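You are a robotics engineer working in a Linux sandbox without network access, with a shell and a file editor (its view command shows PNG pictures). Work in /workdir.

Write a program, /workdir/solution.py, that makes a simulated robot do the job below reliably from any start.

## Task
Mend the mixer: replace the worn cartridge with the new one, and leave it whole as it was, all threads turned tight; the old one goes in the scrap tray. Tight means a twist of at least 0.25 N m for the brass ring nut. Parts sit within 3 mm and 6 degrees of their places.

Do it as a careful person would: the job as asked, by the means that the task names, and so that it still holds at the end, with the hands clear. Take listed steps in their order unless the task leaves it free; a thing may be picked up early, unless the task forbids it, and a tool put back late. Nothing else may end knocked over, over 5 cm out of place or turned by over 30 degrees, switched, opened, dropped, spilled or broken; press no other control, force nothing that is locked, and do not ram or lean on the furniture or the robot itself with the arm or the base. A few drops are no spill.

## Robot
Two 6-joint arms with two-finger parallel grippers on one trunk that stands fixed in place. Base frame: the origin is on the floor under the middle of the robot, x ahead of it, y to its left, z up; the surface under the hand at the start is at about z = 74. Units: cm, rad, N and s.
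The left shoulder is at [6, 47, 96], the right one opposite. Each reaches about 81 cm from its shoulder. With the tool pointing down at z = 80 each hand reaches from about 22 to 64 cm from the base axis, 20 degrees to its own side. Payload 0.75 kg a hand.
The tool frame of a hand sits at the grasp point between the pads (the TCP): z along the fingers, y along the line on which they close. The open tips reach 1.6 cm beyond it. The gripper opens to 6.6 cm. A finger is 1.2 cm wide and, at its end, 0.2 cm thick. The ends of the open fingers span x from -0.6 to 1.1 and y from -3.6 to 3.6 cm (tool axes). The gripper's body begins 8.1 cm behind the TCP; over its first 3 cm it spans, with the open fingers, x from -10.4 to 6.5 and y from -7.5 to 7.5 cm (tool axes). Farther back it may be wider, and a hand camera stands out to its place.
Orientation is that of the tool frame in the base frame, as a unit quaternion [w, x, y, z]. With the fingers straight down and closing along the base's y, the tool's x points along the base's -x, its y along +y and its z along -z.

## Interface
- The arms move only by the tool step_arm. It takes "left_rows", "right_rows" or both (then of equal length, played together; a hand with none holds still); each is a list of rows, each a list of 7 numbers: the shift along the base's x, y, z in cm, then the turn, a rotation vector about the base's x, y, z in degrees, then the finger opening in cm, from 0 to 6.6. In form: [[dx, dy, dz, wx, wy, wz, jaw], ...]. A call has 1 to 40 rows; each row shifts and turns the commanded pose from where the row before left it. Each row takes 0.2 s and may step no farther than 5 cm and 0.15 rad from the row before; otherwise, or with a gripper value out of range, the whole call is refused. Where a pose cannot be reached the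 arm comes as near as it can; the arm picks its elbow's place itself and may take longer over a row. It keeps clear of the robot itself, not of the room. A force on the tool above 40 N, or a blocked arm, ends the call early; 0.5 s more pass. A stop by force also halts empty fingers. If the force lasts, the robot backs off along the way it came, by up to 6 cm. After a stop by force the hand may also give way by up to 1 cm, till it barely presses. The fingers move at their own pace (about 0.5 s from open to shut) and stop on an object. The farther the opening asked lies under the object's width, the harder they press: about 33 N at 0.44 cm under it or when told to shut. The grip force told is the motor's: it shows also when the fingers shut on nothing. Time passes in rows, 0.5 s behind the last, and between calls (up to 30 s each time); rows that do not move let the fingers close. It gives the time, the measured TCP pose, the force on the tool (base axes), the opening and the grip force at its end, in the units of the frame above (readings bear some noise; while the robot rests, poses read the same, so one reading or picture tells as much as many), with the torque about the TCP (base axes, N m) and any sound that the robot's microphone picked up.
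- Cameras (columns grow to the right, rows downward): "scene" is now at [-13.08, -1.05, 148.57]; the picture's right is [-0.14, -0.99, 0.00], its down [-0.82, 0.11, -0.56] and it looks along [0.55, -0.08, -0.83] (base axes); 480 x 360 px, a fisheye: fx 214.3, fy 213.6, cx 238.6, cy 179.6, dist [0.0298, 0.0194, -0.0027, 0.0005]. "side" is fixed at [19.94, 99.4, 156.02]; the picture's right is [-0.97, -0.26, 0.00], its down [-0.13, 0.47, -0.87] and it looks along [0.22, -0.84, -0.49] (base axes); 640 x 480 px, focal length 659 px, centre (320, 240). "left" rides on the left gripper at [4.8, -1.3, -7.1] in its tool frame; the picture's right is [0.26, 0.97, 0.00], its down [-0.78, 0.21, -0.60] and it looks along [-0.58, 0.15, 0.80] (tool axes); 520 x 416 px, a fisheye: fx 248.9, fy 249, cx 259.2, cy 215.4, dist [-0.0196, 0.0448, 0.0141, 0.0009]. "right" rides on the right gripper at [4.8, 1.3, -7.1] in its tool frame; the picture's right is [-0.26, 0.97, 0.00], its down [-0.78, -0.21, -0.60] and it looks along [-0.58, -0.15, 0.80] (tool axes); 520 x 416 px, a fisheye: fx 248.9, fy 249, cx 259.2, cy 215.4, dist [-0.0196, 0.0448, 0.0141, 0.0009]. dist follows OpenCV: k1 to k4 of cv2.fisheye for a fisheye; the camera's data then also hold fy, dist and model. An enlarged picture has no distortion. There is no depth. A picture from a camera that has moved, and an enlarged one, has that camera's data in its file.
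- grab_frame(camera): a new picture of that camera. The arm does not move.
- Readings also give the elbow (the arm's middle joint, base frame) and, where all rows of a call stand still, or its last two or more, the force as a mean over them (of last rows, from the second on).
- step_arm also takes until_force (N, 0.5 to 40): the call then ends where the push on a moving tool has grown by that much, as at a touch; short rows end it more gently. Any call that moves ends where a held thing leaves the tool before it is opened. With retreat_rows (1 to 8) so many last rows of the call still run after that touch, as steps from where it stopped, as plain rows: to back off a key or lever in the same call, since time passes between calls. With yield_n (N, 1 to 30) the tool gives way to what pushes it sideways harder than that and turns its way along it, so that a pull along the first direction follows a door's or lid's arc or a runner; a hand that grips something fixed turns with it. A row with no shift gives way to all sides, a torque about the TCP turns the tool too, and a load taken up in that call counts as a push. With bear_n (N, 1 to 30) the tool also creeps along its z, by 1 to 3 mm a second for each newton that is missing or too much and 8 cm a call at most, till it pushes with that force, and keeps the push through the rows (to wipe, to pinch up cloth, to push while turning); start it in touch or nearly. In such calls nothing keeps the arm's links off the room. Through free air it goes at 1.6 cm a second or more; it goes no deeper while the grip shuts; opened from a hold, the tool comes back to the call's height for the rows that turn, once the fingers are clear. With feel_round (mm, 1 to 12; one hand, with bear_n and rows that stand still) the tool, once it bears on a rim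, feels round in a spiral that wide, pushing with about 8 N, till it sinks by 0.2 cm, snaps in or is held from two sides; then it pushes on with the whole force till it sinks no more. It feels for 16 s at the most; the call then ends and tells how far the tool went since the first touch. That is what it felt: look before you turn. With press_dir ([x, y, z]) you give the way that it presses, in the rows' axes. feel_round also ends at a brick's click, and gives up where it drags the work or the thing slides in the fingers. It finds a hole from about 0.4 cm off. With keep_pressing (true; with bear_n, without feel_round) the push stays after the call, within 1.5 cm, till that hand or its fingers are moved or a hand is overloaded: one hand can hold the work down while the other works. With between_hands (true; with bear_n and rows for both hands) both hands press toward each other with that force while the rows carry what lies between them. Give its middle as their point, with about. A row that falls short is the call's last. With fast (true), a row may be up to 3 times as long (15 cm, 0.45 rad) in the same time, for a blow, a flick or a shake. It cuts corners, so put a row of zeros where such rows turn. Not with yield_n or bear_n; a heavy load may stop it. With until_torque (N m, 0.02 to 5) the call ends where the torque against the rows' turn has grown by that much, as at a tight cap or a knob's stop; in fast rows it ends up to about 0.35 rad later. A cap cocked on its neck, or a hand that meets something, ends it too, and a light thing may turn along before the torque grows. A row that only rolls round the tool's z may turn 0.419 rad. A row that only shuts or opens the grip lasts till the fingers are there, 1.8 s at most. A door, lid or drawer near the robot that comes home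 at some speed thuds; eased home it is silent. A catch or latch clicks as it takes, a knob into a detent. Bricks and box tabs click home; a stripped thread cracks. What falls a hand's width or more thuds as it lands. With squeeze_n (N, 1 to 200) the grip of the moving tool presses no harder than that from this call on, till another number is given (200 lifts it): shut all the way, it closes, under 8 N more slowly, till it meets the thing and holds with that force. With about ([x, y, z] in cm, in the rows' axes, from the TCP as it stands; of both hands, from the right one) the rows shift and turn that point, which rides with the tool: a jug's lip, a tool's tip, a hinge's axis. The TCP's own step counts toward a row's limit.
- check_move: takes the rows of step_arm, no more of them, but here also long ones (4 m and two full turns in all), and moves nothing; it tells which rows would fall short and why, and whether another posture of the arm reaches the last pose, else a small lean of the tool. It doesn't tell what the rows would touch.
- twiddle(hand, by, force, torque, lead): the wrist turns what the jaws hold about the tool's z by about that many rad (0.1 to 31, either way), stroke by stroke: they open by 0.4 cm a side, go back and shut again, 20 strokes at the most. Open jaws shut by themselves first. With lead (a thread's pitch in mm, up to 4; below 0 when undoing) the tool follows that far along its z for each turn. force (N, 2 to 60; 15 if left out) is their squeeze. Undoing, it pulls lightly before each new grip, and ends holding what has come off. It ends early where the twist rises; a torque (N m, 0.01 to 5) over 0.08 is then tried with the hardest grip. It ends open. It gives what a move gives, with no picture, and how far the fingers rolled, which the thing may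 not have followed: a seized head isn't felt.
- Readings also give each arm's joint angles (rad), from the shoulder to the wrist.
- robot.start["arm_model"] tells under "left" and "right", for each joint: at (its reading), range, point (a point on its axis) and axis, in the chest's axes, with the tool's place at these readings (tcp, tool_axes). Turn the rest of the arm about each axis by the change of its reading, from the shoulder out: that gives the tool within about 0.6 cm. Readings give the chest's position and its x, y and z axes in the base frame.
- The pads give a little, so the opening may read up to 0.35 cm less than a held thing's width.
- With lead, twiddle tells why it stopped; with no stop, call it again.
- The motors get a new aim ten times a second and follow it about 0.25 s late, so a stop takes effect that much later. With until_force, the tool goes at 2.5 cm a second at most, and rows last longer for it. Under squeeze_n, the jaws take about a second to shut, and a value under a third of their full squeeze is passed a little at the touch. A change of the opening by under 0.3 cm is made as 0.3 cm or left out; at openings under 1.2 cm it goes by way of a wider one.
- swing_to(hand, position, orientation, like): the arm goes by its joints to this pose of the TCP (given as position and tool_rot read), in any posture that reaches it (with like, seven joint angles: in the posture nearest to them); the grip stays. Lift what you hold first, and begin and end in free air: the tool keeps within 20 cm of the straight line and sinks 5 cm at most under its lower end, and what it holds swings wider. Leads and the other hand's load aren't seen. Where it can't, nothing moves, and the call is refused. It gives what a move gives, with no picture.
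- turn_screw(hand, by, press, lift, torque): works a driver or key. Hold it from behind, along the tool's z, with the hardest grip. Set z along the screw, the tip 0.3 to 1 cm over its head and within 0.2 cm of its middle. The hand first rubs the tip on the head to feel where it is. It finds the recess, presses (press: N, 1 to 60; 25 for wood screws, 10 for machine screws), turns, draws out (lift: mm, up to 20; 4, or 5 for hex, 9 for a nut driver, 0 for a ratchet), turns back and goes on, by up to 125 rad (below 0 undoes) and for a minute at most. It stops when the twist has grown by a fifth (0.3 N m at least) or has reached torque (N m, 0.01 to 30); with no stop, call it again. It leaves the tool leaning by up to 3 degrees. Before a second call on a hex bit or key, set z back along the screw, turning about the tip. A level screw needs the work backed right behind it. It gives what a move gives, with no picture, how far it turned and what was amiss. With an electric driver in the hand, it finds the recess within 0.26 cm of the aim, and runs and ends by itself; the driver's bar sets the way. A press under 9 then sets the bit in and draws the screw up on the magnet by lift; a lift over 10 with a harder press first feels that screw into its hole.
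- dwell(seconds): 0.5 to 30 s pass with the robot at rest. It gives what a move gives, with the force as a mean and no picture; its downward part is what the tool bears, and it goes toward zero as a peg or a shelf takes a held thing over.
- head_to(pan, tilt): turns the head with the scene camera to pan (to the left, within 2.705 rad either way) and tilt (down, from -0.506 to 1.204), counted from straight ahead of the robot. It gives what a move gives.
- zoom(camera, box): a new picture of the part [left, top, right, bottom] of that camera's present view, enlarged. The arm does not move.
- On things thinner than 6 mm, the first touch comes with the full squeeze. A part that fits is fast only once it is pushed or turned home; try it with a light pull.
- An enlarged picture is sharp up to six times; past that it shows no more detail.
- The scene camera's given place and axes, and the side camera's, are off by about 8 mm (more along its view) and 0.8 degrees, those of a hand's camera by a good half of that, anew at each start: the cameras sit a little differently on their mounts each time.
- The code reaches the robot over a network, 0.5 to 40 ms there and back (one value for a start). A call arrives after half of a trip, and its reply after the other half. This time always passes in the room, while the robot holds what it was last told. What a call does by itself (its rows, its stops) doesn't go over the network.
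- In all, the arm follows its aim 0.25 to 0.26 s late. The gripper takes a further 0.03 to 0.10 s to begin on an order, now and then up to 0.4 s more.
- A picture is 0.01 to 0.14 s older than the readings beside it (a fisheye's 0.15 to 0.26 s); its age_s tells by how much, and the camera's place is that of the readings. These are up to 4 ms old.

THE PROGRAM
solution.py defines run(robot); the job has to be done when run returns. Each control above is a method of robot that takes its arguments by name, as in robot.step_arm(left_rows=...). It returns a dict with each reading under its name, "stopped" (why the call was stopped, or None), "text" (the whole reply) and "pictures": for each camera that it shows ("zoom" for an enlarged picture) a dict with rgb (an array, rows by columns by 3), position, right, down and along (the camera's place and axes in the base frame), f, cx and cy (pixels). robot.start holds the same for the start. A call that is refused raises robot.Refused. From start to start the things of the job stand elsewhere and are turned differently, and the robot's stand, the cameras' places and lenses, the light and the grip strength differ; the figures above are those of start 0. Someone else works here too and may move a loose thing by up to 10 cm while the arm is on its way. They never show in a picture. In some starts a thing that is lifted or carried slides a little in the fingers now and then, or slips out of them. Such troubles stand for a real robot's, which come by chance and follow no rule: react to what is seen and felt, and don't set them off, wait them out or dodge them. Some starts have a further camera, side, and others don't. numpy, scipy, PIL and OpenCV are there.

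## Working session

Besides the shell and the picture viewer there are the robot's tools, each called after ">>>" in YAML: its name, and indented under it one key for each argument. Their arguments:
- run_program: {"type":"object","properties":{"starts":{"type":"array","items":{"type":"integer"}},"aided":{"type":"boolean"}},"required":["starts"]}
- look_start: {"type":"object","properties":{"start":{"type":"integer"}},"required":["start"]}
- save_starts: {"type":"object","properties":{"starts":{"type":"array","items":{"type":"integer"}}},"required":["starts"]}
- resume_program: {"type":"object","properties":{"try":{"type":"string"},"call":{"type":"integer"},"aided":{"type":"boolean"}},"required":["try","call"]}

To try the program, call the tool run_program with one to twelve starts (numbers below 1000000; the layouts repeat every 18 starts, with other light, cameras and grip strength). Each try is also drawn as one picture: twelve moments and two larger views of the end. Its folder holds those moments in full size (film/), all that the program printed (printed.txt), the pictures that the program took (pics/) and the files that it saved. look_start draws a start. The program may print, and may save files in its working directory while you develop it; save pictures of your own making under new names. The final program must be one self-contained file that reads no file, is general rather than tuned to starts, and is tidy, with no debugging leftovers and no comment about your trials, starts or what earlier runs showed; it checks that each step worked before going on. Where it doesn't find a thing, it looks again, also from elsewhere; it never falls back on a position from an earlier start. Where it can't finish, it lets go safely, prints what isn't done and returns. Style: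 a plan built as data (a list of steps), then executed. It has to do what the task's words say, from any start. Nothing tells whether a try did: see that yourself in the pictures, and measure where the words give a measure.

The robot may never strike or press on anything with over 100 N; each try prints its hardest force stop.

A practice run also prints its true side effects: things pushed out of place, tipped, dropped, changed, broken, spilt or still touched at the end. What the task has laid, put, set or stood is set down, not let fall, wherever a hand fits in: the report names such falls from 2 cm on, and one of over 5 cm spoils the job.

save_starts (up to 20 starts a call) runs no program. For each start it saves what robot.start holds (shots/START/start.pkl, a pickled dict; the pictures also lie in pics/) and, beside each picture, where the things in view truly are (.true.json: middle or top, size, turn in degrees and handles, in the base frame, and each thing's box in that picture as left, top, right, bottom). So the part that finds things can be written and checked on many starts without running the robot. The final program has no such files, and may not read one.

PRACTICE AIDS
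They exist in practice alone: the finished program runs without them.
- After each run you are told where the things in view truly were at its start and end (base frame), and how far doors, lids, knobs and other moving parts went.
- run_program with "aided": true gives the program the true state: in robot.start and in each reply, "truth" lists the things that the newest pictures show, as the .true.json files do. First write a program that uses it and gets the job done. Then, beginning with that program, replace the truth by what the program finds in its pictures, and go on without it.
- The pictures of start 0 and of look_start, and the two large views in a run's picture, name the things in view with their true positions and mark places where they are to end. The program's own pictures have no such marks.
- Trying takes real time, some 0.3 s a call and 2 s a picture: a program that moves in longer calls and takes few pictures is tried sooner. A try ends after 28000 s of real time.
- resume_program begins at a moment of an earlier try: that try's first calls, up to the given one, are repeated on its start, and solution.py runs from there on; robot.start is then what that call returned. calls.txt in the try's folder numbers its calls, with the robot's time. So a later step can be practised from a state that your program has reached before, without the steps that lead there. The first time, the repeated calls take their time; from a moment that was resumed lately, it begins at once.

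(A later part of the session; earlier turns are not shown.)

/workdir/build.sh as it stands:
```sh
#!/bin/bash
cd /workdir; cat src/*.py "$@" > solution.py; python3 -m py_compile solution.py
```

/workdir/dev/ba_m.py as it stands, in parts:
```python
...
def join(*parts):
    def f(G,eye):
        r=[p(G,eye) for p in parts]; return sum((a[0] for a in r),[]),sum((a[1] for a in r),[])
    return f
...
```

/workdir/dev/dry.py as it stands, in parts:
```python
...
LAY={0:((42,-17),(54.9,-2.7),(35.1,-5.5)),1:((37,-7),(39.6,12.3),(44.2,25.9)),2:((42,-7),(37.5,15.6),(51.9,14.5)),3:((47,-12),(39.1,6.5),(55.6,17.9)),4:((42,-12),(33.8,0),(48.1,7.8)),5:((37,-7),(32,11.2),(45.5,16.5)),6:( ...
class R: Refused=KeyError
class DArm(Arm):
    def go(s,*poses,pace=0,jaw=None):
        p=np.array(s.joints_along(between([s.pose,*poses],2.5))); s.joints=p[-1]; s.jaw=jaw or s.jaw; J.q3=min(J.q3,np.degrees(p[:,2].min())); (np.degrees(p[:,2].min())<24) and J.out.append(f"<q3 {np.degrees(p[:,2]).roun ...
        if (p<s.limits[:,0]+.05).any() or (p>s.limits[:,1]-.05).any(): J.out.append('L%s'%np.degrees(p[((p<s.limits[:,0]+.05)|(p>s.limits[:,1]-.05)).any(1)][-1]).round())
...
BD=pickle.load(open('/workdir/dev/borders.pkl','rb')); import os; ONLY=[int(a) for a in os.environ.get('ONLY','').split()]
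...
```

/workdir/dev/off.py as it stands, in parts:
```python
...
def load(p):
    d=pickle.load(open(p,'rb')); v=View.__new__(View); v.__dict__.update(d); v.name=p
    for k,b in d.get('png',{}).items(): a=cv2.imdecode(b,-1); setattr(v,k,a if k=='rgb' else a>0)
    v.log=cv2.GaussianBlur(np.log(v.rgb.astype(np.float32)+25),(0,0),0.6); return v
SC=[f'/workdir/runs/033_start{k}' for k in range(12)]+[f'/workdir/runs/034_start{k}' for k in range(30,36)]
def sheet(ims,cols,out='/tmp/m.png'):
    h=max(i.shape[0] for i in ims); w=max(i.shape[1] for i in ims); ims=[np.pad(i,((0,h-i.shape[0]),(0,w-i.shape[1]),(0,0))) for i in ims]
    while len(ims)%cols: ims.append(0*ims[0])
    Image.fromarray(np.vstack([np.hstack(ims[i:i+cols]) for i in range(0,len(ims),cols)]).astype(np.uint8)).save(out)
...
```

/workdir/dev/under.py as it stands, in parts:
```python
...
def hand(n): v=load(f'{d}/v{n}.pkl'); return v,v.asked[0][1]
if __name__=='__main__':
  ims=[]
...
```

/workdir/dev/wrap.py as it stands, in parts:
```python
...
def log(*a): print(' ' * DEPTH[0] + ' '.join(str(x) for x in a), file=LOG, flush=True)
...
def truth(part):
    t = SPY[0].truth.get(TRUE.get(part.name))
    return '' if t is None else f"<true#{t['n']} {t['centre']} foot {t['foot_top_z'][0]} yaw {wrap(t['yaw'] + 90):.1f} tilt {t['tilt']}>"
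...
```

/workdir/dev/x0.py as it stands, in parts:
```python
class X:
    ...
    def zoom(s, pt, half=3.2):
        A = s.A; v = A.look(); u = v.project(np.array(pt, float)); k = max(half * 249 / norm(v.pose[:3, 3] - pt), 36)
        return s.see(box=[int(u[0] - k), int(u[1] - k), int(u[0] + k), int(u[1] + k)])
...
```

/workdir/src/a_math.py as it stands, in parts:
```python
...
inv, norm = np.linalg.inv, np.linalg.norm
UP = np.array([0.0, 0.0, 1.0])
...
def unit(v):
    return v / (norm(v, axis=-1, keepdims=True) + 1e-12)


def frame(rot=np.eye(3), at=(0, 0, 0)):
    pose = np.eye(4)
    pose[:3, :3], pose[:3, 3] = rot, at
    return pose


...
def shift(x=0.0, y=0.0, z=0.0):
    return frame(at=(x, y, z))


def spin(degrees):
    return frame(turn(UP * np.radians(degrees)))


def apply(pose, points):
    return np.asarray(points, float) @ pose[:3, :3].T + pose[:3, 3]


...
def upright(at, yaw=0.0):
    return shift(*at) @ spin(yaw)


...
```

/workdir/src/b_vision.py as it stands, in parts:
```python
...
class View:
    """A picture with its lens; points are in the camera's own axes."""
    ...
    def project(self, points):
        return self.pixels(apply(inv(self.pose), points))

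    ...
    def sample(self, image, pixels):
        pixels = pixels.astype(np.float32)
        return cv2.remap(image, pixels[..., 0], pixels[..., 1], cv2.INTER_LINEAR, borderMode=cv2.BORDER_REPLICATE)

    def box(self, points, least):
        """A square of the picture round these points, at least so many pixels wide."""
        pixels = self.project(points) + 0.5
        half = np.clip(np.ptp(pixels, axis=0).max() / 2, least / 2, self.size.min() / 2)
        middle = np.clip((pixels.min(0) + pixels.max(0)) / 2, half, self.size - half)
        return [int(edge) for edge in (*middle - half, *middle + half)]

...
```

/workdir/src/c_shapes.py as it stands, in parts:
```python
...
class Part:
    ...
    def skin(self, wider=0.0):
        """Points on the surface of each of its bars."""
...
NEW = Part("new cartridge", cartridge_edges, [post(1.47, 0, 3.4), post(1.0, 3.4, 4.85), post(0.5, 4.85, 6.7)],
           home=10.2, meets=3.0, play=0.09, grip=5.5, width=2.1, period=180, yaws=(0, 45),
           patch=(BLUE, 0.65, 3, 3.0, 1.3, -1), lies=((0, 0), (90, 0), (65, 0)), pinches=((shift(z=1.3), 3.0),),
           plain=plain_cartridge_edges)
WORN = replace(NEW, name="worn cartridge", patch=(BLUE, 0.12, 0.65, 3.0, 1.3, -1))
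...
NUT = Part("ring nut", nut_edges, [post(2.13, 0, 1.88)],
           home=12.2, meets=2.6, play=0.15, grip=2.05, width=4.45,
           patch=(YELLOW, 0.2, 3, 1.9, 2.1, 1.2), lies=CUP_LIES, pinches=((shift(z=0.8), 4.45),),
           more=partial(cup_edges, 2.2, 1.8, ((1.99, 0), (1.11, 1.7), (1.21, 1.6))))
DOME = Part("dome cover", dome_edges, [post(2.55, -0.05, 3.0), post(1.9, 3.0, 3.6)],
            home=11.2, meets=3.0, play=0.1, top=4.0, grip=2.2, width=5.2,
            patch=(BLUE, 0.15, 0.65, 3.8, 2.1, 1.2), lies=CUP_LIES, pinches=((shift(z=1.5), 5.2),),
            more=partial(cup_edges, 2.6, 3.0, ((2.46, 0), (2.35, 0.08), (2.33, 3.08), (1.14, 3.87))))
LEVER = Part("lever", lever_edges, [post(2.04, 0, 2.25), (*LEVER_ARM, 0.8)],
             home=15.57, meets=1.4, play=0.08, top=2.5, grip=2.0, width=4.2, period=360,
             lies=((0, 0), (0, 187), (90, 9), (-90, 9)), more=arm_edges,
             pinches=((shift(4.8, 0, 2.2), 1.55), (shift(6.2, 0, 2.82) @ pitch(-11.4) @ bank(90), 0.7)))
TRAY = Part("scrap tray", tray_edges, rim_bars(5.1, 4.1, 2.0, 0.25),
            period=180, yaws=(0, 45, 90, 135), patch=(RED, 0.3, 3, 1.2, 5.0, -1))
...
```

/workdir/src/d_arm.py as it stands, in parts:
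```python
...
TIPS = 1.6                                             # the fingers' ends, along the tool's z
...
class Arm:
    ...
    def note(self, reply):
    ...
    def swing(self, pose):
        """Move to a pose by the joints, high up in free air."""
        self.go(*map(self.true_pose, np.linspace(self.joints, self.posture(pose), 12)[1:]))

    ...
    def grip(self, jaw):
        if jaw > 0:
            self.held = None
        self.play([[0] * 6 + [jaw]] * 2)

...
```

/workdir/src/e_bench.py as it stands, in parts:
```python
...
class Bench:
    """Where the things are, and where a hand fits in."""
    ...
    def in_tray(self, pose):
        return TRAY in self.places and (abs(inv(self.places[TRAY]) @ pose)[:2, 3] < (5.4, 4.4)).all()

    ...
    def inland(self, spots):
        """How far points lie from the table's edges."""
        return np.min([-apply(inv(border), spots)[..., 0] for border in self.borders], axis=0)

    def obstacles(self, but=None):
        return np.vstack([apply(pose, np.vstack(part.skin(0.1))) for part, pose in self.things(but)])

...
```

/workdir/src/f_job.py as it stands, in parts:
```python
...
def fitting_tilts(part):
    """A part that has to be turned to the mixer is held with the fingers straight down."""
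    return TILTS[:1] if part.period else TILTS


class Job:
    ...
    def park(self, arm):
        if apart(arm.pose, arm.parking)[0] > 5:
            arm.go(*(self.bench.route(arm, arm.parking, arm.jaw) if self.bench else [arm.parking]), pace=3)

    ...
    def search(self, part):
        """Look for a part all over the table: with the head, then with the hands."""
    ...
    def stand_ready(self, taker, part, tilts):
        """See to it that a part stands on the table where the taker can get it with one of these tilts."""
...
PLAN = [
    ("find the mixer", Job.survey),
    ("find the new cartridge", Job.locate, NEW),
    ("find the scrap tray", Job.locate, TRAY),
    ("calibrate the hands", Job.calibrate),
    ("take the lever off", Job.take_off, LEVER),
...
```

View /workdir/runs/045_start219/film.png

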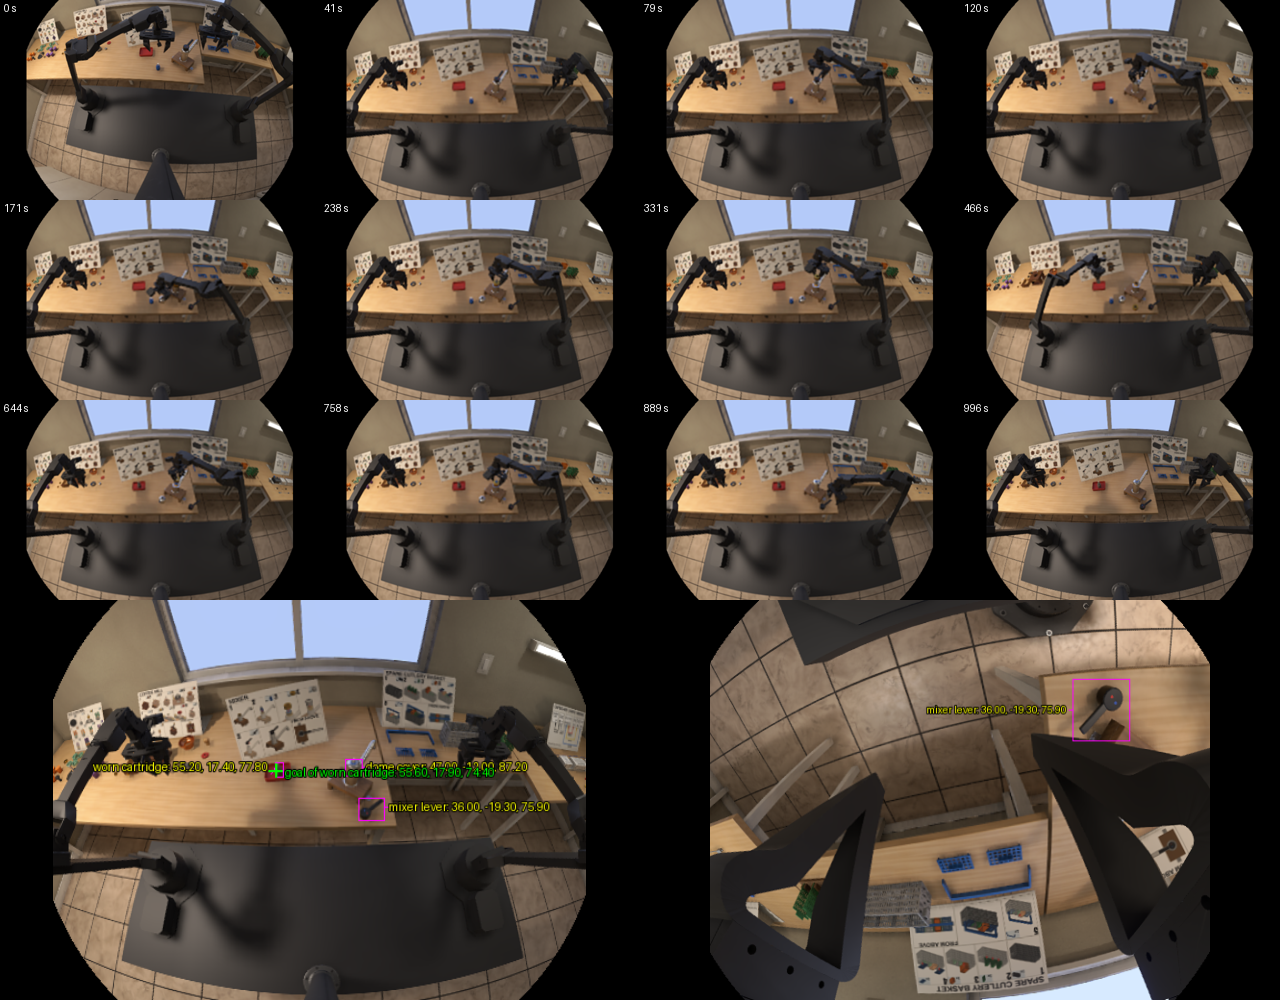

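```bash
cd /workdir; cat dev/dry.py dev/dry2.sh dev/dryfall.py; cat > dev/moves.py <<'E'
import re,glob,sys,numpy as np
for f in sorted(glob.glob('/workdir/runs/0[34][0-9]_*/log.txt')):
    last={}
    for l in open(f):
        m=re.search(r'> pick_up +\w+ (.*?) [\[(]',l)
        if m: cur=m.group(1)
        m=re.search(r'= hold (.*?) \[',l)
        if m: last.pop(m.group(1),None)
        if '!!' in l: last={k:v for k,v in last.items() if k not in l}
        m=re.search(r'= sight (.*?) (\[|False).*<true#(\d+) (\[.*?\]) foot (\S+) yaw (\S+)',l)
        if m:
            p=np.array(eval(m.group(4))); k=m.group(1)
            if k in last and np.linalg.norm(p-last[k][0])>1: print(f.split('/')[-2],k,last[k][0],'->',p,round(np.linalg.norm(p-last[k][0]),1),'yaw',last[k][1],m.group(6),'@',m.group(3))
            last[k]=p,m.group(6)
E
python3 dev/moves.py
```

```text
exec(open('/workdir/dev/off.py').read())
LAY={0:((42,-17),(54.9,-2.7),(35.1,-5.5)),1:((37,-7),(39.6,12.3),(44.2,25.9)),2:((42,-7),(37.5,15.6),(51.9,14.5)),3:((47,-12),(39.1,6.5),(55.6,17.9)),4:((42,-12),(33.8,0),(48.1,7.8)),5:((37,-7),(32,11.2),(45.5,16.5)),6:((47,-22),(56.8,-3.6),(45.5,9.1)),7:((42,-17),(28.6,-12.2),(33.5,-1.4)),8:((42,-12),(52,5.7),(39.8,26.1)),9:((47,-17),(47.6,-2.9),(51.5,9.3)),10:((42,-7),(30.4,-2.9),(33.8,15.6)),11:((37,-12),(27.2,.8),(38.4,26.7)),12:((42,-22),(50,-7),(35.3,11.3)),13:((42,-12),(34.7,1.6),(32.7,18.7)),14:((42,-22),(35.8,-7.9),(34.2,3.1)),15:((47,-17),(47.9,7.1),(51.9,19.5)),16:((47,-17),(52.3,-4.3),(52.3,10.7)),17:((42,-12),(29,-8.5),(43.9,7.4))}
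class R: Refused=KeyError
class DArm(Arm):
    def go(s,*poses,pace=0,jaw=None):
        p=np.array(s.joints_along(between([s.pose,*poses],2.5))); s.joints=p[-1]; s.jaw=jaw or s.jaw; J.q3=min(J.q3,np.degrees(p[:,2].min())); (np.degrees(p[:,2].min())<24) and J.out.append(f"<q3 {np.degrees(p[:,2]).round()} {poses[-1][:3,3]}>")
        if (p<s.limits[:,0]+.05).any() or (p>s.limits[:,1]-.05).any(): J.out.append('L%s'%np.degrees(p[((p<s.limits[:,0]+.05)|(p>s.limits[:,1]-.05)).any(1)][-1]).round())
    def settle(s,pose,*a,**k): s.go(pose)
    def lower(s,cm): s.go(shift(z=-cm)@s.pose); s.snapped=s.held is DOME or s.held is None
    def grip(s,jaw):
        s.gap=s.jaw=jaw
        if jaw>0: s.held=None
    def shut_on(s,p,w): s.gap=s.width=w
    def look(s): return True
    def measure_hold(s,v): pass
class DJob(Job):
    def sight(s,*a): return True
    def sight_mixer(s,*a): return True
    def unscrew(s): pass
    def screw_home(s): pass
    def press_on(s,p): s.main.snapped=False; s.main.push=0; Job.press_on(s,p)
    def check_seat(s,p): pass
    def travel(s,arm,goal,jaw=OPEN):
        st=arm.pose; r=s.bench.route(arm,goal,jaw); s.room=min(s.room,s.bench.room(list(between([st,*r],1)),hand_boxes(arm.gap if arm.held else jaw,arm.held,arm.hold),s.bench.obstacles()).min())
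        if arm.held: s.top=max(s.top,max((p@arm.hold)[2,3] for p in r)-74)
        Job.travel(s,arm,goal,jaw)
    def set_down(s,arm,pose):
        p=arm.held; t=pose@inv(arm.hold); s.out.append(f'{arm.name[0]}:{p.name[:4]}({pose[0,3]:.0f},{pose[1,3]:.0f}) t{lean(t@DOWN):.0f} r{s.bench.room([t],hand_boxes(opening(p.width),p,arm.hold),s.bench.obstacles(p),0)[0]:.1f}')
        s.marks.append((p,pose,t,arm.name)); Job.set_down(s,arm,pose)
    def reach_for(s,arm,part,tilts=(0,)):
        w=Job.reach_for(s,arm,part,tilts)
        if part not in s.bench.seated:
            r=s.bench.room([arm.pose],hand_boxes(opening(w)),s.bench.obstacles(part),0)[0]
            if r<2: s.out.append(f'(take {part.name[:4]} r{r:.1f})')
        return w
BD=pickle.load(open('/workdir/dev/borders.pkl','rb')); import os; ONLY=[int(a) for a in os.environ.get('ONLY','').split()]
ims=[]; rng=np.random.default_rng(int(sys.argv[1]) if len(sys.argv)>1 else 0); move=float(sys.argv[2]) if len(sys.argv)>2 else 0
for d in SC:
    k=int(d.split('start')[-1])%18; m,c,t=LAY[k]; t0=time.time()
    if ONLY and k not in ONLY: continue
    r=R(); r.start=pickle.load(open(f'/workdir/shots/{k}/start.pkl','rb'))
    J=DJob.__new__(DJob); J.robot=r; J.arms=[DArm(r,n) for n in('right','left')]; J.bench=None; J.arms[0].push=J.arms[1].push=0; J.out=[]; J.marks=[]; J.q3=99; J.room=9; J.top=0; J.main=J.arms[0]
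    for a in J.arms: J.park(a)
    v=load(d+'/all.pkl'); at=np.array([*m,74.])
    front,*sides,lf=[None if b is None else shift(*at)@b for b in BD[k]]
    B=J.bench=Bench(upright(at,-35),[e for e in(front,*sides,lf) if e is not None],lf)
    B.places[NEW]=upright((*c,74),rng.uniform(0,180)); B.places[TRAY]=upright((*t,74),v.truth.get('scrap tray',{'yaw':0})['yaw'])
    if move:
        p=[NEW,TRAY][rng.integers(2)]
        for _ in range(200):
            a=rng.uniform(0,6.3); q=shift(move*np.cos(a),move*np.sin(a))@B.places[p]; rad=2.5 if p is NEW else 7
            if B.inland(q[:3,3])>rad and norm(B.obstacles(p)[:,:2]-q[:2,3],axis=1).min()>rad: B.places[p]=q; break
        J.out.append(f'[{p.name[:4]}->{q[0,3]:.0f},{q[1,3]:.0f}]')
    new0=B.places[NEW]; ob=B.obstacles()
    try:
        for name,f,*a in PLAN[4:]: getattr(J,f.__name__)(*a)
    except Trouble as e: J.out.append(f'FAIL {name}: {e}')
    print(k,f'{time.time()-t0:.0f}s q3 {J.q3:.0f} room {J.room:.1f} top {J.top:.0f}',' '.join(J.out),flush=True)
    im=np.full((260,330,3),255,np.uint8); P=lambda p:(int(165-4*(p[1]+3)),int(260-4*(p[0]-12)))
    for b in B.borders: cv2.line(im,P(apply(b,(0,-80,0))),P(apply(b,(0,80,0))),(0,0,0),1)
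    for p in ob: cv2.circle(im,P(p),1,(120,120,120),-1)
    for p,pose,tl,n in J.marks:
        for q in apply(pose,np.vstack(p.skin())): cv2.circle(im,P(q),1,{LEVER:(0,0,0),DOME:(0,160,160),NUT:(220,170,0),NEW:(0,0,255),WORN:(200,0,200)}[p],-1)
        cv2.line(im,P(apply(tl,(0,-4,0))),P(apply(tl,(0,4,0))),(0,200,0) if n=='right' else (255,0,0),1)
    cv2.putText(im,str(k),(5,20),0,.6,(0,0,0)); ims.append(im)
sheet(ims,5,os.environ.get("OUT","/tmp/m.png"))
#!/bin/bash
# dry2.sh [seed] [move]: all 18 layouts on two CPUs -> /tmp/m.png
cd /workdir; export OMP_NUM_THREADS=1 OPENBLAS_NUM_THREADS=1
ONLY="0 1 2 3 4 5 6 7 8" OUT=/tmp/a.png python3 dev/dry.py "$@" > /tmp/a.txt 2>&1 &
ONLY="9 10 11 12 13 14 15 16 17" OUT=/tmp/b.png python3 dev/dry.py "$@" > /tmp/b.txt 2>&1; wait
cat /tmp/a.txt /tmp/b.txt
python3 -c "
from PIL import Image; import numpy as np
Image.fromarray(np.vstack([np.array(Image.open(f'/tmp/{k}.png')) for k in 'ab'])).save('/tmp/m.png')"
# dry run of rescues: random fallen poses
src=open('/workdir/dev/dry.py').read(); exec(src[:src.index("ims=[]; rng")])
rng=np.random.default_rng(int(sys.argv[1]))
class FJob(DJob):
    def sight_fallen(s,*a): return True
    def close_in(s,arm,part,pose,grip):
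        arm.go(pose@grip); s.out.append(f'HO th{lean(inv(s.arms[arm is s.arms[0]].hold)@DOWN):.0f} eff {arm.effort(arm.pose):.2f}/{s.arms[arm is s.arms[0]].effort(s.arms[arm is s.arms[0]].pose):.2f}'); return inv(arm.pose)@pose
for it in range(int(sys.argv[2])):
    d=SC[rng.integers(18)]; k=int(d.split('start')[-1])%18; m,c,t=LAY[k]; t0=time.time()
    r=R(); r.start=pickle.load(open(f'/workdir/shots/{k}/start.pkl','rb'))
    J=FJob.__new__(FJob); J.robot=r; J.arms=[DArm(r,n) for n in('right','left')]; J.bench=None; J.arms[0].push=J.arms[1].push=0; J.out=[]; J.marks=[]; J.q3=99; J.room=9; J.top=0; J.main=J.arms[0]
    for a in J.arms: J.park(a)
    J.out=[]
    v=load(d+'/all.pkl'); at=np.array([*m,74.])
    front,*sides,lf=[None if b is None else shift(*at)@b for b in BD[k]]
    B=J.bench=Bench(upright(at,-35),[e for e in(front,*sides,lf) if e is not None],lf)
    B.places[NEW]=upright((*c,74),rng.uniform(0,180)); B.places[TRAY]=upright((*t,74),v.truth.get('scrap tray',{'yaw':0})['yaw'])
    n=rng.integers(4); part=[LEVER,DOME,NUT,WORN][n]
    for p in [LEVER,DOME,NUT][:n]: J.take_off(p)
    J.out=[]; B.forget(part); lie=part.lies[rng.integers(len(part.lies))]
    if lie==(0,16): lie=(180,0)
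    while True:
        pose=upright(at+[*rng.uniform((-15,-16),(12,25)),0],rng.uniform(0,360))@part.laid(lie); pts=apply(pose,np.vstack(part.skin()))
        if B.inland(pts).min()>0 and norm(pts[:,None]-B.obstacles(),axis=-1).min()>0.5 and not B.in_tray(pose) and (abs(inv(B.mixer)@pose)[:2,3]>(5,7.5)).any(): break
    B.places[part]=pose
    if lie!=(0,0): B.fallen.add(part)
    try: J.stand_ready(J.main,part,fitting_tilts(part) if part is not WORN else TILTS); J.out.append('ok' if B.best_grip(J.main,part,fitting_tilts(part) if part is not WORN else TILTS) else 'NOGRIP')
    except Trouble as e: J.out.append(f'FAIL {e}')
    print(k,part.name[:5],lie,(pose[:2,3]).round(),f'gap{norm(pts[:,None]-B.obstacles(part),axis=-1).min():.1f} {time.time()-t0:.0f}s',' '.join(J.out)[:200],flush=True)
038_start3 dome cover [35.1 -4.5 76. ] -> [43.6  0.9 76. ] 10.1 yaw -31.0 -30.0 @ 515
039_start114 dome cover [39.8 -8.3 76. ] -> [46.7 -9.4 76. ] 7.0 yaw -15.0 -19.0 @ 462
044_start2 dome cover [31.6  3.2 76. ] -> [32.   6.2 76. ] 3.0 yaw -27.0 -24.0 @ 607
045_start219 lever [ 35.5 -25.8  75.9] -> [ 36.  -19.3  75.9] 6.5 yaw -60.0 -56.0 @ 547
045_start225 ring nut [ 34.3 -16.9  75. ] -> [ 39.2 -11.8  75. ] 7.1 yaw -174.0 -174.0 @ 378
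```

```bash
cd /workdir; sed -i 's/    def measure_hold(s,v): pass/    def measure_hold(s,v): return True/' dev/dry.py; cat > dev/drymove.py <<'E'
# dry run: the part to be fetched has been moved.  drymove.py SEED N
src=open('/workdir/dev/dry.py').read(); exec(src[:src.index("ims=[]; rng")])
rng=np.random.default_rng(int(sys.argv[1])); NAMES={p.name:p for p in (NEW,WORN,NUT,DOME,LEVER,TRAY)}
class FJob(DJob):
    def sight_fallen(s,*a): return True
    def close_in(s,arm,part,pose,grip):
        arm.go(pose@grip); s.out.append('HO'); return inv(arm.pose)@pose
def fresh(d):
    k=int(d.split('start')[-1])%18; m,c,t=LAY[k]
    r=R(); r.start=pickle.load(open(f'/workdir/shots/{k}/start.pkl','rb'))
    J=FJob.__new__(FJob); J.robot=r; J.arms=[DArm(r,n) for n in('right','left')]; J.bench=None; J.arms[0].push=J.arms[1].push=0; J.out=[]; J.marks=[]; J.q3=99; J.room=9; J.top=0; J.main=J.arms[0]; J.finds=[]
    for a in J.arms: J.park(a)
    J.out=[]; v=load(d+'/all.pkl'); at=np.array([*m,74.])
    front,*sides,lf=[None if b is None else shift(*at)@b for b in BD[k]]
    B=J.bench=Bench(upright(at,-35),[e for e in(front,*sides,lf) if e is not None],lf)
    B.places[NEW]=upright((*c,74),30); B.places[TRAY]=upright((*t,74),v.truth.get('scrap tray',{'yaw':0})['yaw'])
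    return k,J,B
if not os.path.exists('/tmp/states.pkl'):
    ST={}
    for d in SC:
        k,J,B=fresh(d)
        for n,(name,f,*a) in enumerate(PLAN[4:12],4):
            ST[k,n]=[{p.name:x for p,x in dd.items()} for dd in (B.places,B.seated)]; getattr(J,f.__name__)(*a)
    pickle.dump(ST,open('/tmp/states.pkl','wb'))
ST=pickle.load(open('/tmp/states.pkl','rb'))
def case():
    d=SC[rng.integers(18)]; k,J,B=fresh(d); n=rng.integers(8,12); part=PLAN[n][2]
    B.places,B.seated=[{NAMES[p]:x for p,x in dd.items()} for dd in ST[k,n]]
    while True:
        a,r=rng.uniform(0,6.28),rng.uniform(3,10); pose=shift(r*np.cos(a),r*np.sin(a))@B.places[part]@spin(rng.uniform(-10,10)); pts=apply(pose,np.vstack(part.skin()))
        low=B.obstacles(part); gap=norm(pts[:,None]-low,axis=-1).min()
        if B.inland(pts).min()>0.5 and gap>0.8 and not B.in_tray(pose) and (abs(inv(B.mixer)@pose)[:2,3]>(5,7.5)).any(): break
    B.places[part]=pose
    return k,J,B,part,pose,gap
if __name__=='__main__':
  bad=0; pick=[int(a) for a in os.environ.get('PICK','').split()]
  for it in range(int(sys.argv[2])):
    k,J,B,part,pose,gap=case(); t0=time.time()
    if pick and it not in pick: continue
    try: J.stand_ready(J.main,part,fitting_tilts(part)); J.out.append('ok')
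    except Trouble as e: J.out.append(f'FAIL {e}'); bad+=1
    if J.out!=['ok']: print(it,'L',k,part.name[:5],(inv(B.mixer)@pose)[:2,3].round(1),f'gap{gap:.1f} {time.time()-t0:.0f}s',' '.join(J.out)[:150],flush=True)
  print('bad',bad)
E
export OMP_NUM_THREADS=1 OPENBLAS_NUM_THREADS=1; rm -f /tmp/states.pkl; time python3 dev/drymove.py 0 100 | grep "FAIL\|bad"
```

```text
Traceback (most recent call last):
  File "/workdir/dev/drymove.py", line 21, in <module>
    k,J,B=fresh(d)
          ~~~~~^^^
  File "/workdir/dev/drymove.py", line 12, in fresh
    for a in J.arms: J.park(a)
                     ~~~~~~^^^
  File "/workdir/src/f_job.py", line 26, in park
    arm.go(*(self.bench.route(arm, arm.parking, arm.jaw) if self.bench else [arm.parking]), pace=3)
    ~~~~~~^^^^^^^^^^^^^^^^^^^^^^^^^^^^^^^^^^^^^^^^^^^^^^^^^^^^^^^^^^^^^^^^^^^^^^^^^^^^^^^^^^^^^^^^^
  File "<string>", line 6, in go
NameError: name 'J' is not defined

real	0m0.988s
user	0m0.752s
sys	0m0.175s
```

```bash
cd /workdir; sed -i 's/^def fresh(d):/def fresh(d):\n    global J/' dev/drymove.py; export OMP_NUM_THREADS=1 OPENBLAS_NUM_THREADS=1; time python3 dev/drymove.py 0 100 | grep "FAIL\|bad"
```

```text
2 L 1 lever [-5.9 -8.6] gap0.9 5s FAIL the right hand cannot get at the lever
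24 L 2 lever [ -4.5 -11.1] gap1.7 0s FAIL the right hand cannot get at the lever
29 L 11 lever [-6.1 -9.9] gap1.0 0s FAIL the right hand cannot get at the lever
35 L 16 ring  [-6.6 -4.5] gap1.6 0s FAIL the right hand cannot get at the ring nut
40 L 13 ring  [-5.3 -7.5] gap1.6 0s FAIL the right hand cannot get at the ring nut
41 L 1 lever [ -7.  -10.8] gap1.9 0s FAIL the right hand cannot get at the lever
42 L 17 lever [ -7.4 -10.2] gap2.3 0s FAIL the right hand cannot get at the lever
43 L 5 lever [ -6.4 -10.8] gap1.6 0s FAIL the right hand cannot get at the lever
54 L 4 ring  [-5.2 -6.6] gap1.5 0s FAIL the right hand cannot get at the ring nut
56 L 17 ring  [  0.8 -13.9] gap1.3 0s FAIL the right hand cannot get at the ring nut
65 L 13 ring  [-6.3 -2.2] gap0.9 1s FAIL the right hand cannot get at the ring nut
69 L 3 lever [ -5.2 -12. ] gap2.7 0s FAIL the right hand cannot get at the lever
74 L 9 ring  [-7.5 -0.1] gap1.7 0s FAIL the right hand cannot get at the ring nut
75 L 2 ring  [-7.4 -3. ] gap1.7 1s FAIL the right hand cannot get at the ring nut
81 L 11 ring  [-5.7  2.4] gap1.7 1s FAIL the right hand cannot get at the ring nut
82 L 10 lever [-6.4 -9.9] gap1.7 0s FAIL the right hand cannot get at the lever
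84 L 6 lever [ -4.6 -11.2] gap1.8 0s FAIL the right hand cannot get at the lever
85 L 17 lever [ -6.9 -10.6] gap2.4 0s FAIL the right hand cannot get at the lever
88 L 4 ring  [-4.6 -8.4] gap1.5 0s FAIL the right hand cannot get at the ring nut
96 L 10 ring  [-9.7 -3. ] gap3.2 1s FAIL the right hand cannot get at the ring nut
98 L 3 ring  [-5.7 -5.6] gap1.6 0s FAIL the right hand cannot get at the ring nut
bad 21
real	7m54.000s
user	6m55.423s
sys	0m58.312s
```

```bash
cd /workdir; ls shots/0 shots/0/pics; ls runs/041_start143 | head -50 | tr '\n' ' '; python3 - <<'E'
from PIL import Image
im=Image.open('/workdir/start0/pics/000_side.png'); print(im.size); im.save('/tmp/m.png')
E
```

```text
shots/0:
pics
start.pkl

shots/0/pics:
000_left.json
000_left.png
000_left.true.json
000_right.json
000_right.png
000_right.true.json
000_scene.json
000_scene.png
000_scene.true.json
000_side.json
000_side.png
000_side.true.json
calls.txt ck0.pkl ck11.pkl ck7.pkl ck9.pkl film film.png log.txt pics printed.txt solution.py v10.jpg v10.pkl v101.jpg v101.pkl v102.jpg v102.pkl v106.jpg v106.pkl v107.jpg v107.pkl v11.jpg v11.pkl v113.jpg v113.pkl v114.jpg v114.pkl v118.jpg v118.pkl v123.jpg v123.pkl v132.jpg v132.pkl v137.jpg v137.pkl v138.jpg v138.pkl v142.jpg v142.pkl v143.jpg v143.pkl v148.jpg v148.pkl v149.jpg v149.pkl v15.jpg v15.pkl v154.jpg v154.pkl v155.jpg (640, 480)
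```

View /tmp/m.png

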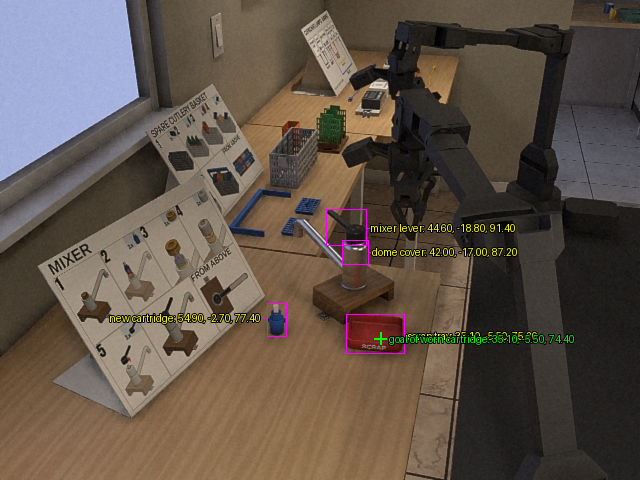

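```bash
cd /workdir; cat > /tmp/x.py <<'E'

import pickle
def run(robot):
    job = Job(robot); R, L = job.arms
    job.park(L)
    side = View(robot.start["pictures"]["side"]); eye = side.pose[:3, 3]
    out = []
    at = np.array([42, -8, 98.]); los = unit(at + 8 * UP - eye); down = unit(-UP + los * los[2])
    base = frame(np.c_[np.cross(los, down), los, down], at)
    for roll, jaw in ((0, 6.6), (45, 6.6), (90, 6.6), (90, 4.0), (180, 4.0), (-90, 2.0)):
        pose = base @ spin(roll)
        try:
            R.swing(pose); R.grip(jaw); R.note(robot.dwell(seconds=1))
            pts = apply(R.pose, [[x, y, z] for x in (-12, 12) for y in (-12, 12) for z in (2, -18)])
            p = robot.zoom(camera="side", box=side.box(pts, 60))["pictures"]["zoom"]
            out.append((p, R.pose, jaw))
        except Exception as e: print(roll, repr(e))
    pickle.dump(out, open('hand.pkl', 'wb'))
E
./build.sh /tmp/x.py; python3 -c "
import pickle; print(pickle.load(open('/workdir/shots/0/start.pkl','rb'))['pictures'].keys())"
```

```text
dict_keys(['scene', 'right', 'left', 'side'])
```

>>> run_program:
  starts: [0]
  aided: true

```text
start 0: the program ran to its end; ended at 44 s after 25 calls; force stops 0; side effects: none; picture: runs/046_start0/film.png
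truly, at the start (base frame, cm): new cartridge middle [54.9, -2.7, 77.4], turned 103.0 degrees; dome cover middle [42.0, -17.0, 87.2], turned -125.0 degrees; mixer lever middle [44.6, -18.8, 91.4], turned -125.0 degrees; scrap tray top [35.1, -5.5, 74.4], turned -173.0 degrees; scrap tray middle [35.1, -5.5, 75.2], turned -173.0 degrees
truly, at the end (base frame, cm): new cartridge middle [54.9, -2.7, 77.4], turned 103.0 degrees; dome cover middle [42.0, -17.0, 87.2], turned -125.0 degrees; mixer lever middle [44.6, -18.8, 91.4], turned -125.0 degrees; scrap tray top [35.1, -5.5, 74.4], turned -173.0 degrees; scrap tray middle [35.1, -5.5, 75.2], turned -173.0 degrees; tap leaflet middle [75.7, 4.4, 87.3], turned -104.0 degrees
```

```bash
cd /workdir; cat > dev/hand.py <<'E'
exec(open('/workdir/dev/off.py').read())
H=pickle.load(open('/workdir/runs/046_start0/hand.pkl','rb'))
def flat(k,axis,S=24,boxes=None,off=(0,0),rot=0):
    p,pose,jaw=H[k]; v=View(p); u=np.arange(-13,13,1/S); z=np.arange(-19,4,1/S)
    U,Z=np.meshgrid(u,z); c,s=np.cos(np.radians(rot)),np.sin(np.radians(rot)); U,Z=c*U-s*Z+off[0],s*U+c*Z+off[1]
    P=np.stack([U*(axis==0),U*(axis==1),Z],-1)
    im=v.sample(v.rgb,v.project(apply(pose,P))); im=(255*(im/255.)**0.6).astype(np.uint8)
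    Q=lambda a,b:(int((a+13)*S),int((b+19)*S))
    for a in range(-12,13,2):
        for b in range(-18,4,2): cv2.circle(im,Q(a,b),1 if a and b else 2,(255,255,0),-1)
        cv2.putText(im,str(a),(Q(a,0)[0]-6,12),0,.35,(255,0,0))
    for b in range(-18,4,2): cv2.putText(im,str(b),(0,Q(0,b)[1]+4),0,.35,(255,0,0))
    for lo,hi in (boxes(jaw) if boxes else []): cv2.rectangle(im,Q(lo[axis],lo[2]),Q(hi[axis],hi[2]),(0,255,0),1)
    return im
if __name__=='__main__': print(len(H)); sheet([flat(0,0),flat(2,1),flat(4,0),flat(5,1)],2)
E
python3 dev/hand.py
```

```text
6
```

View /tmp/m.png

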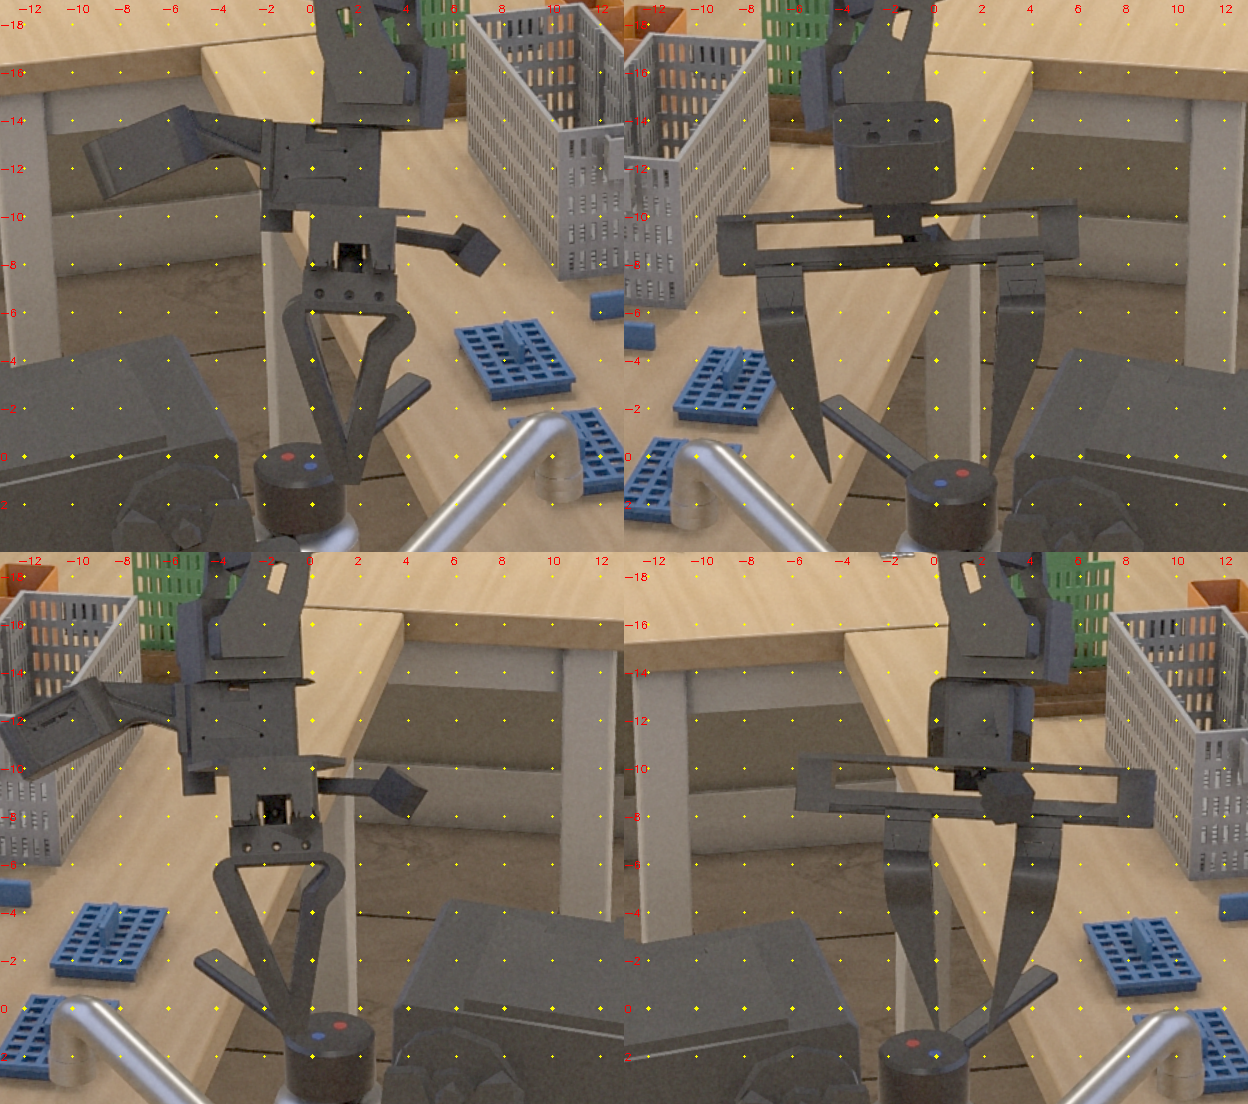

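```bash
cd /workdir; cat > /tmp/h.py <<'E'
__name__='x'
exec(open('/workdir/dev/hand.py').read())
BODY=[((-2.0,-7.5,-10.0),(2.0,7.5,-7.3)),((2.0,-2.6,-10.0),(6.5,2.6,-6.8)),((-3.9,-3.7,-22),(3.7,3.7,-9.0)),((-11.3,-2.7,-14.3),(-3.9,2.7,-10.3))]
FINGER=(0,0.7,1.4,2.1,3,4,5,7,9),
def boxes(jaw):
    B=list(BODY); cuts=(0,0.7,1.4,2.1,3,4,5,7,9)
    for near,far in zip(cuts,cuts[1:]):
        back,front,thick=(np.interp(far,(0,4.8,7),s) for s in ((-0.15,-1.85,-2.8),(0.9,1.9,2.8),(0.25,2.2,2.4)))
        B+=[((back,y,TIPS-far),(front,y+thick,TIPS-near)) for y in (jaw/2,-jaw/2-thick)]
    return B
sheet([flat(0,0,24,boxes,(1.3,-0.45),2.3),flat(2,1,24,boxes,(-1.15,-0.6),-2.5),flat(3,1,24,boxes,(-1.15,-0.6),-2.5),flat(5,1,24,boxes,(1.2,-0.5),2.3)],2)
E
python3 /tmp/h.py
```

```text
(no output)
```

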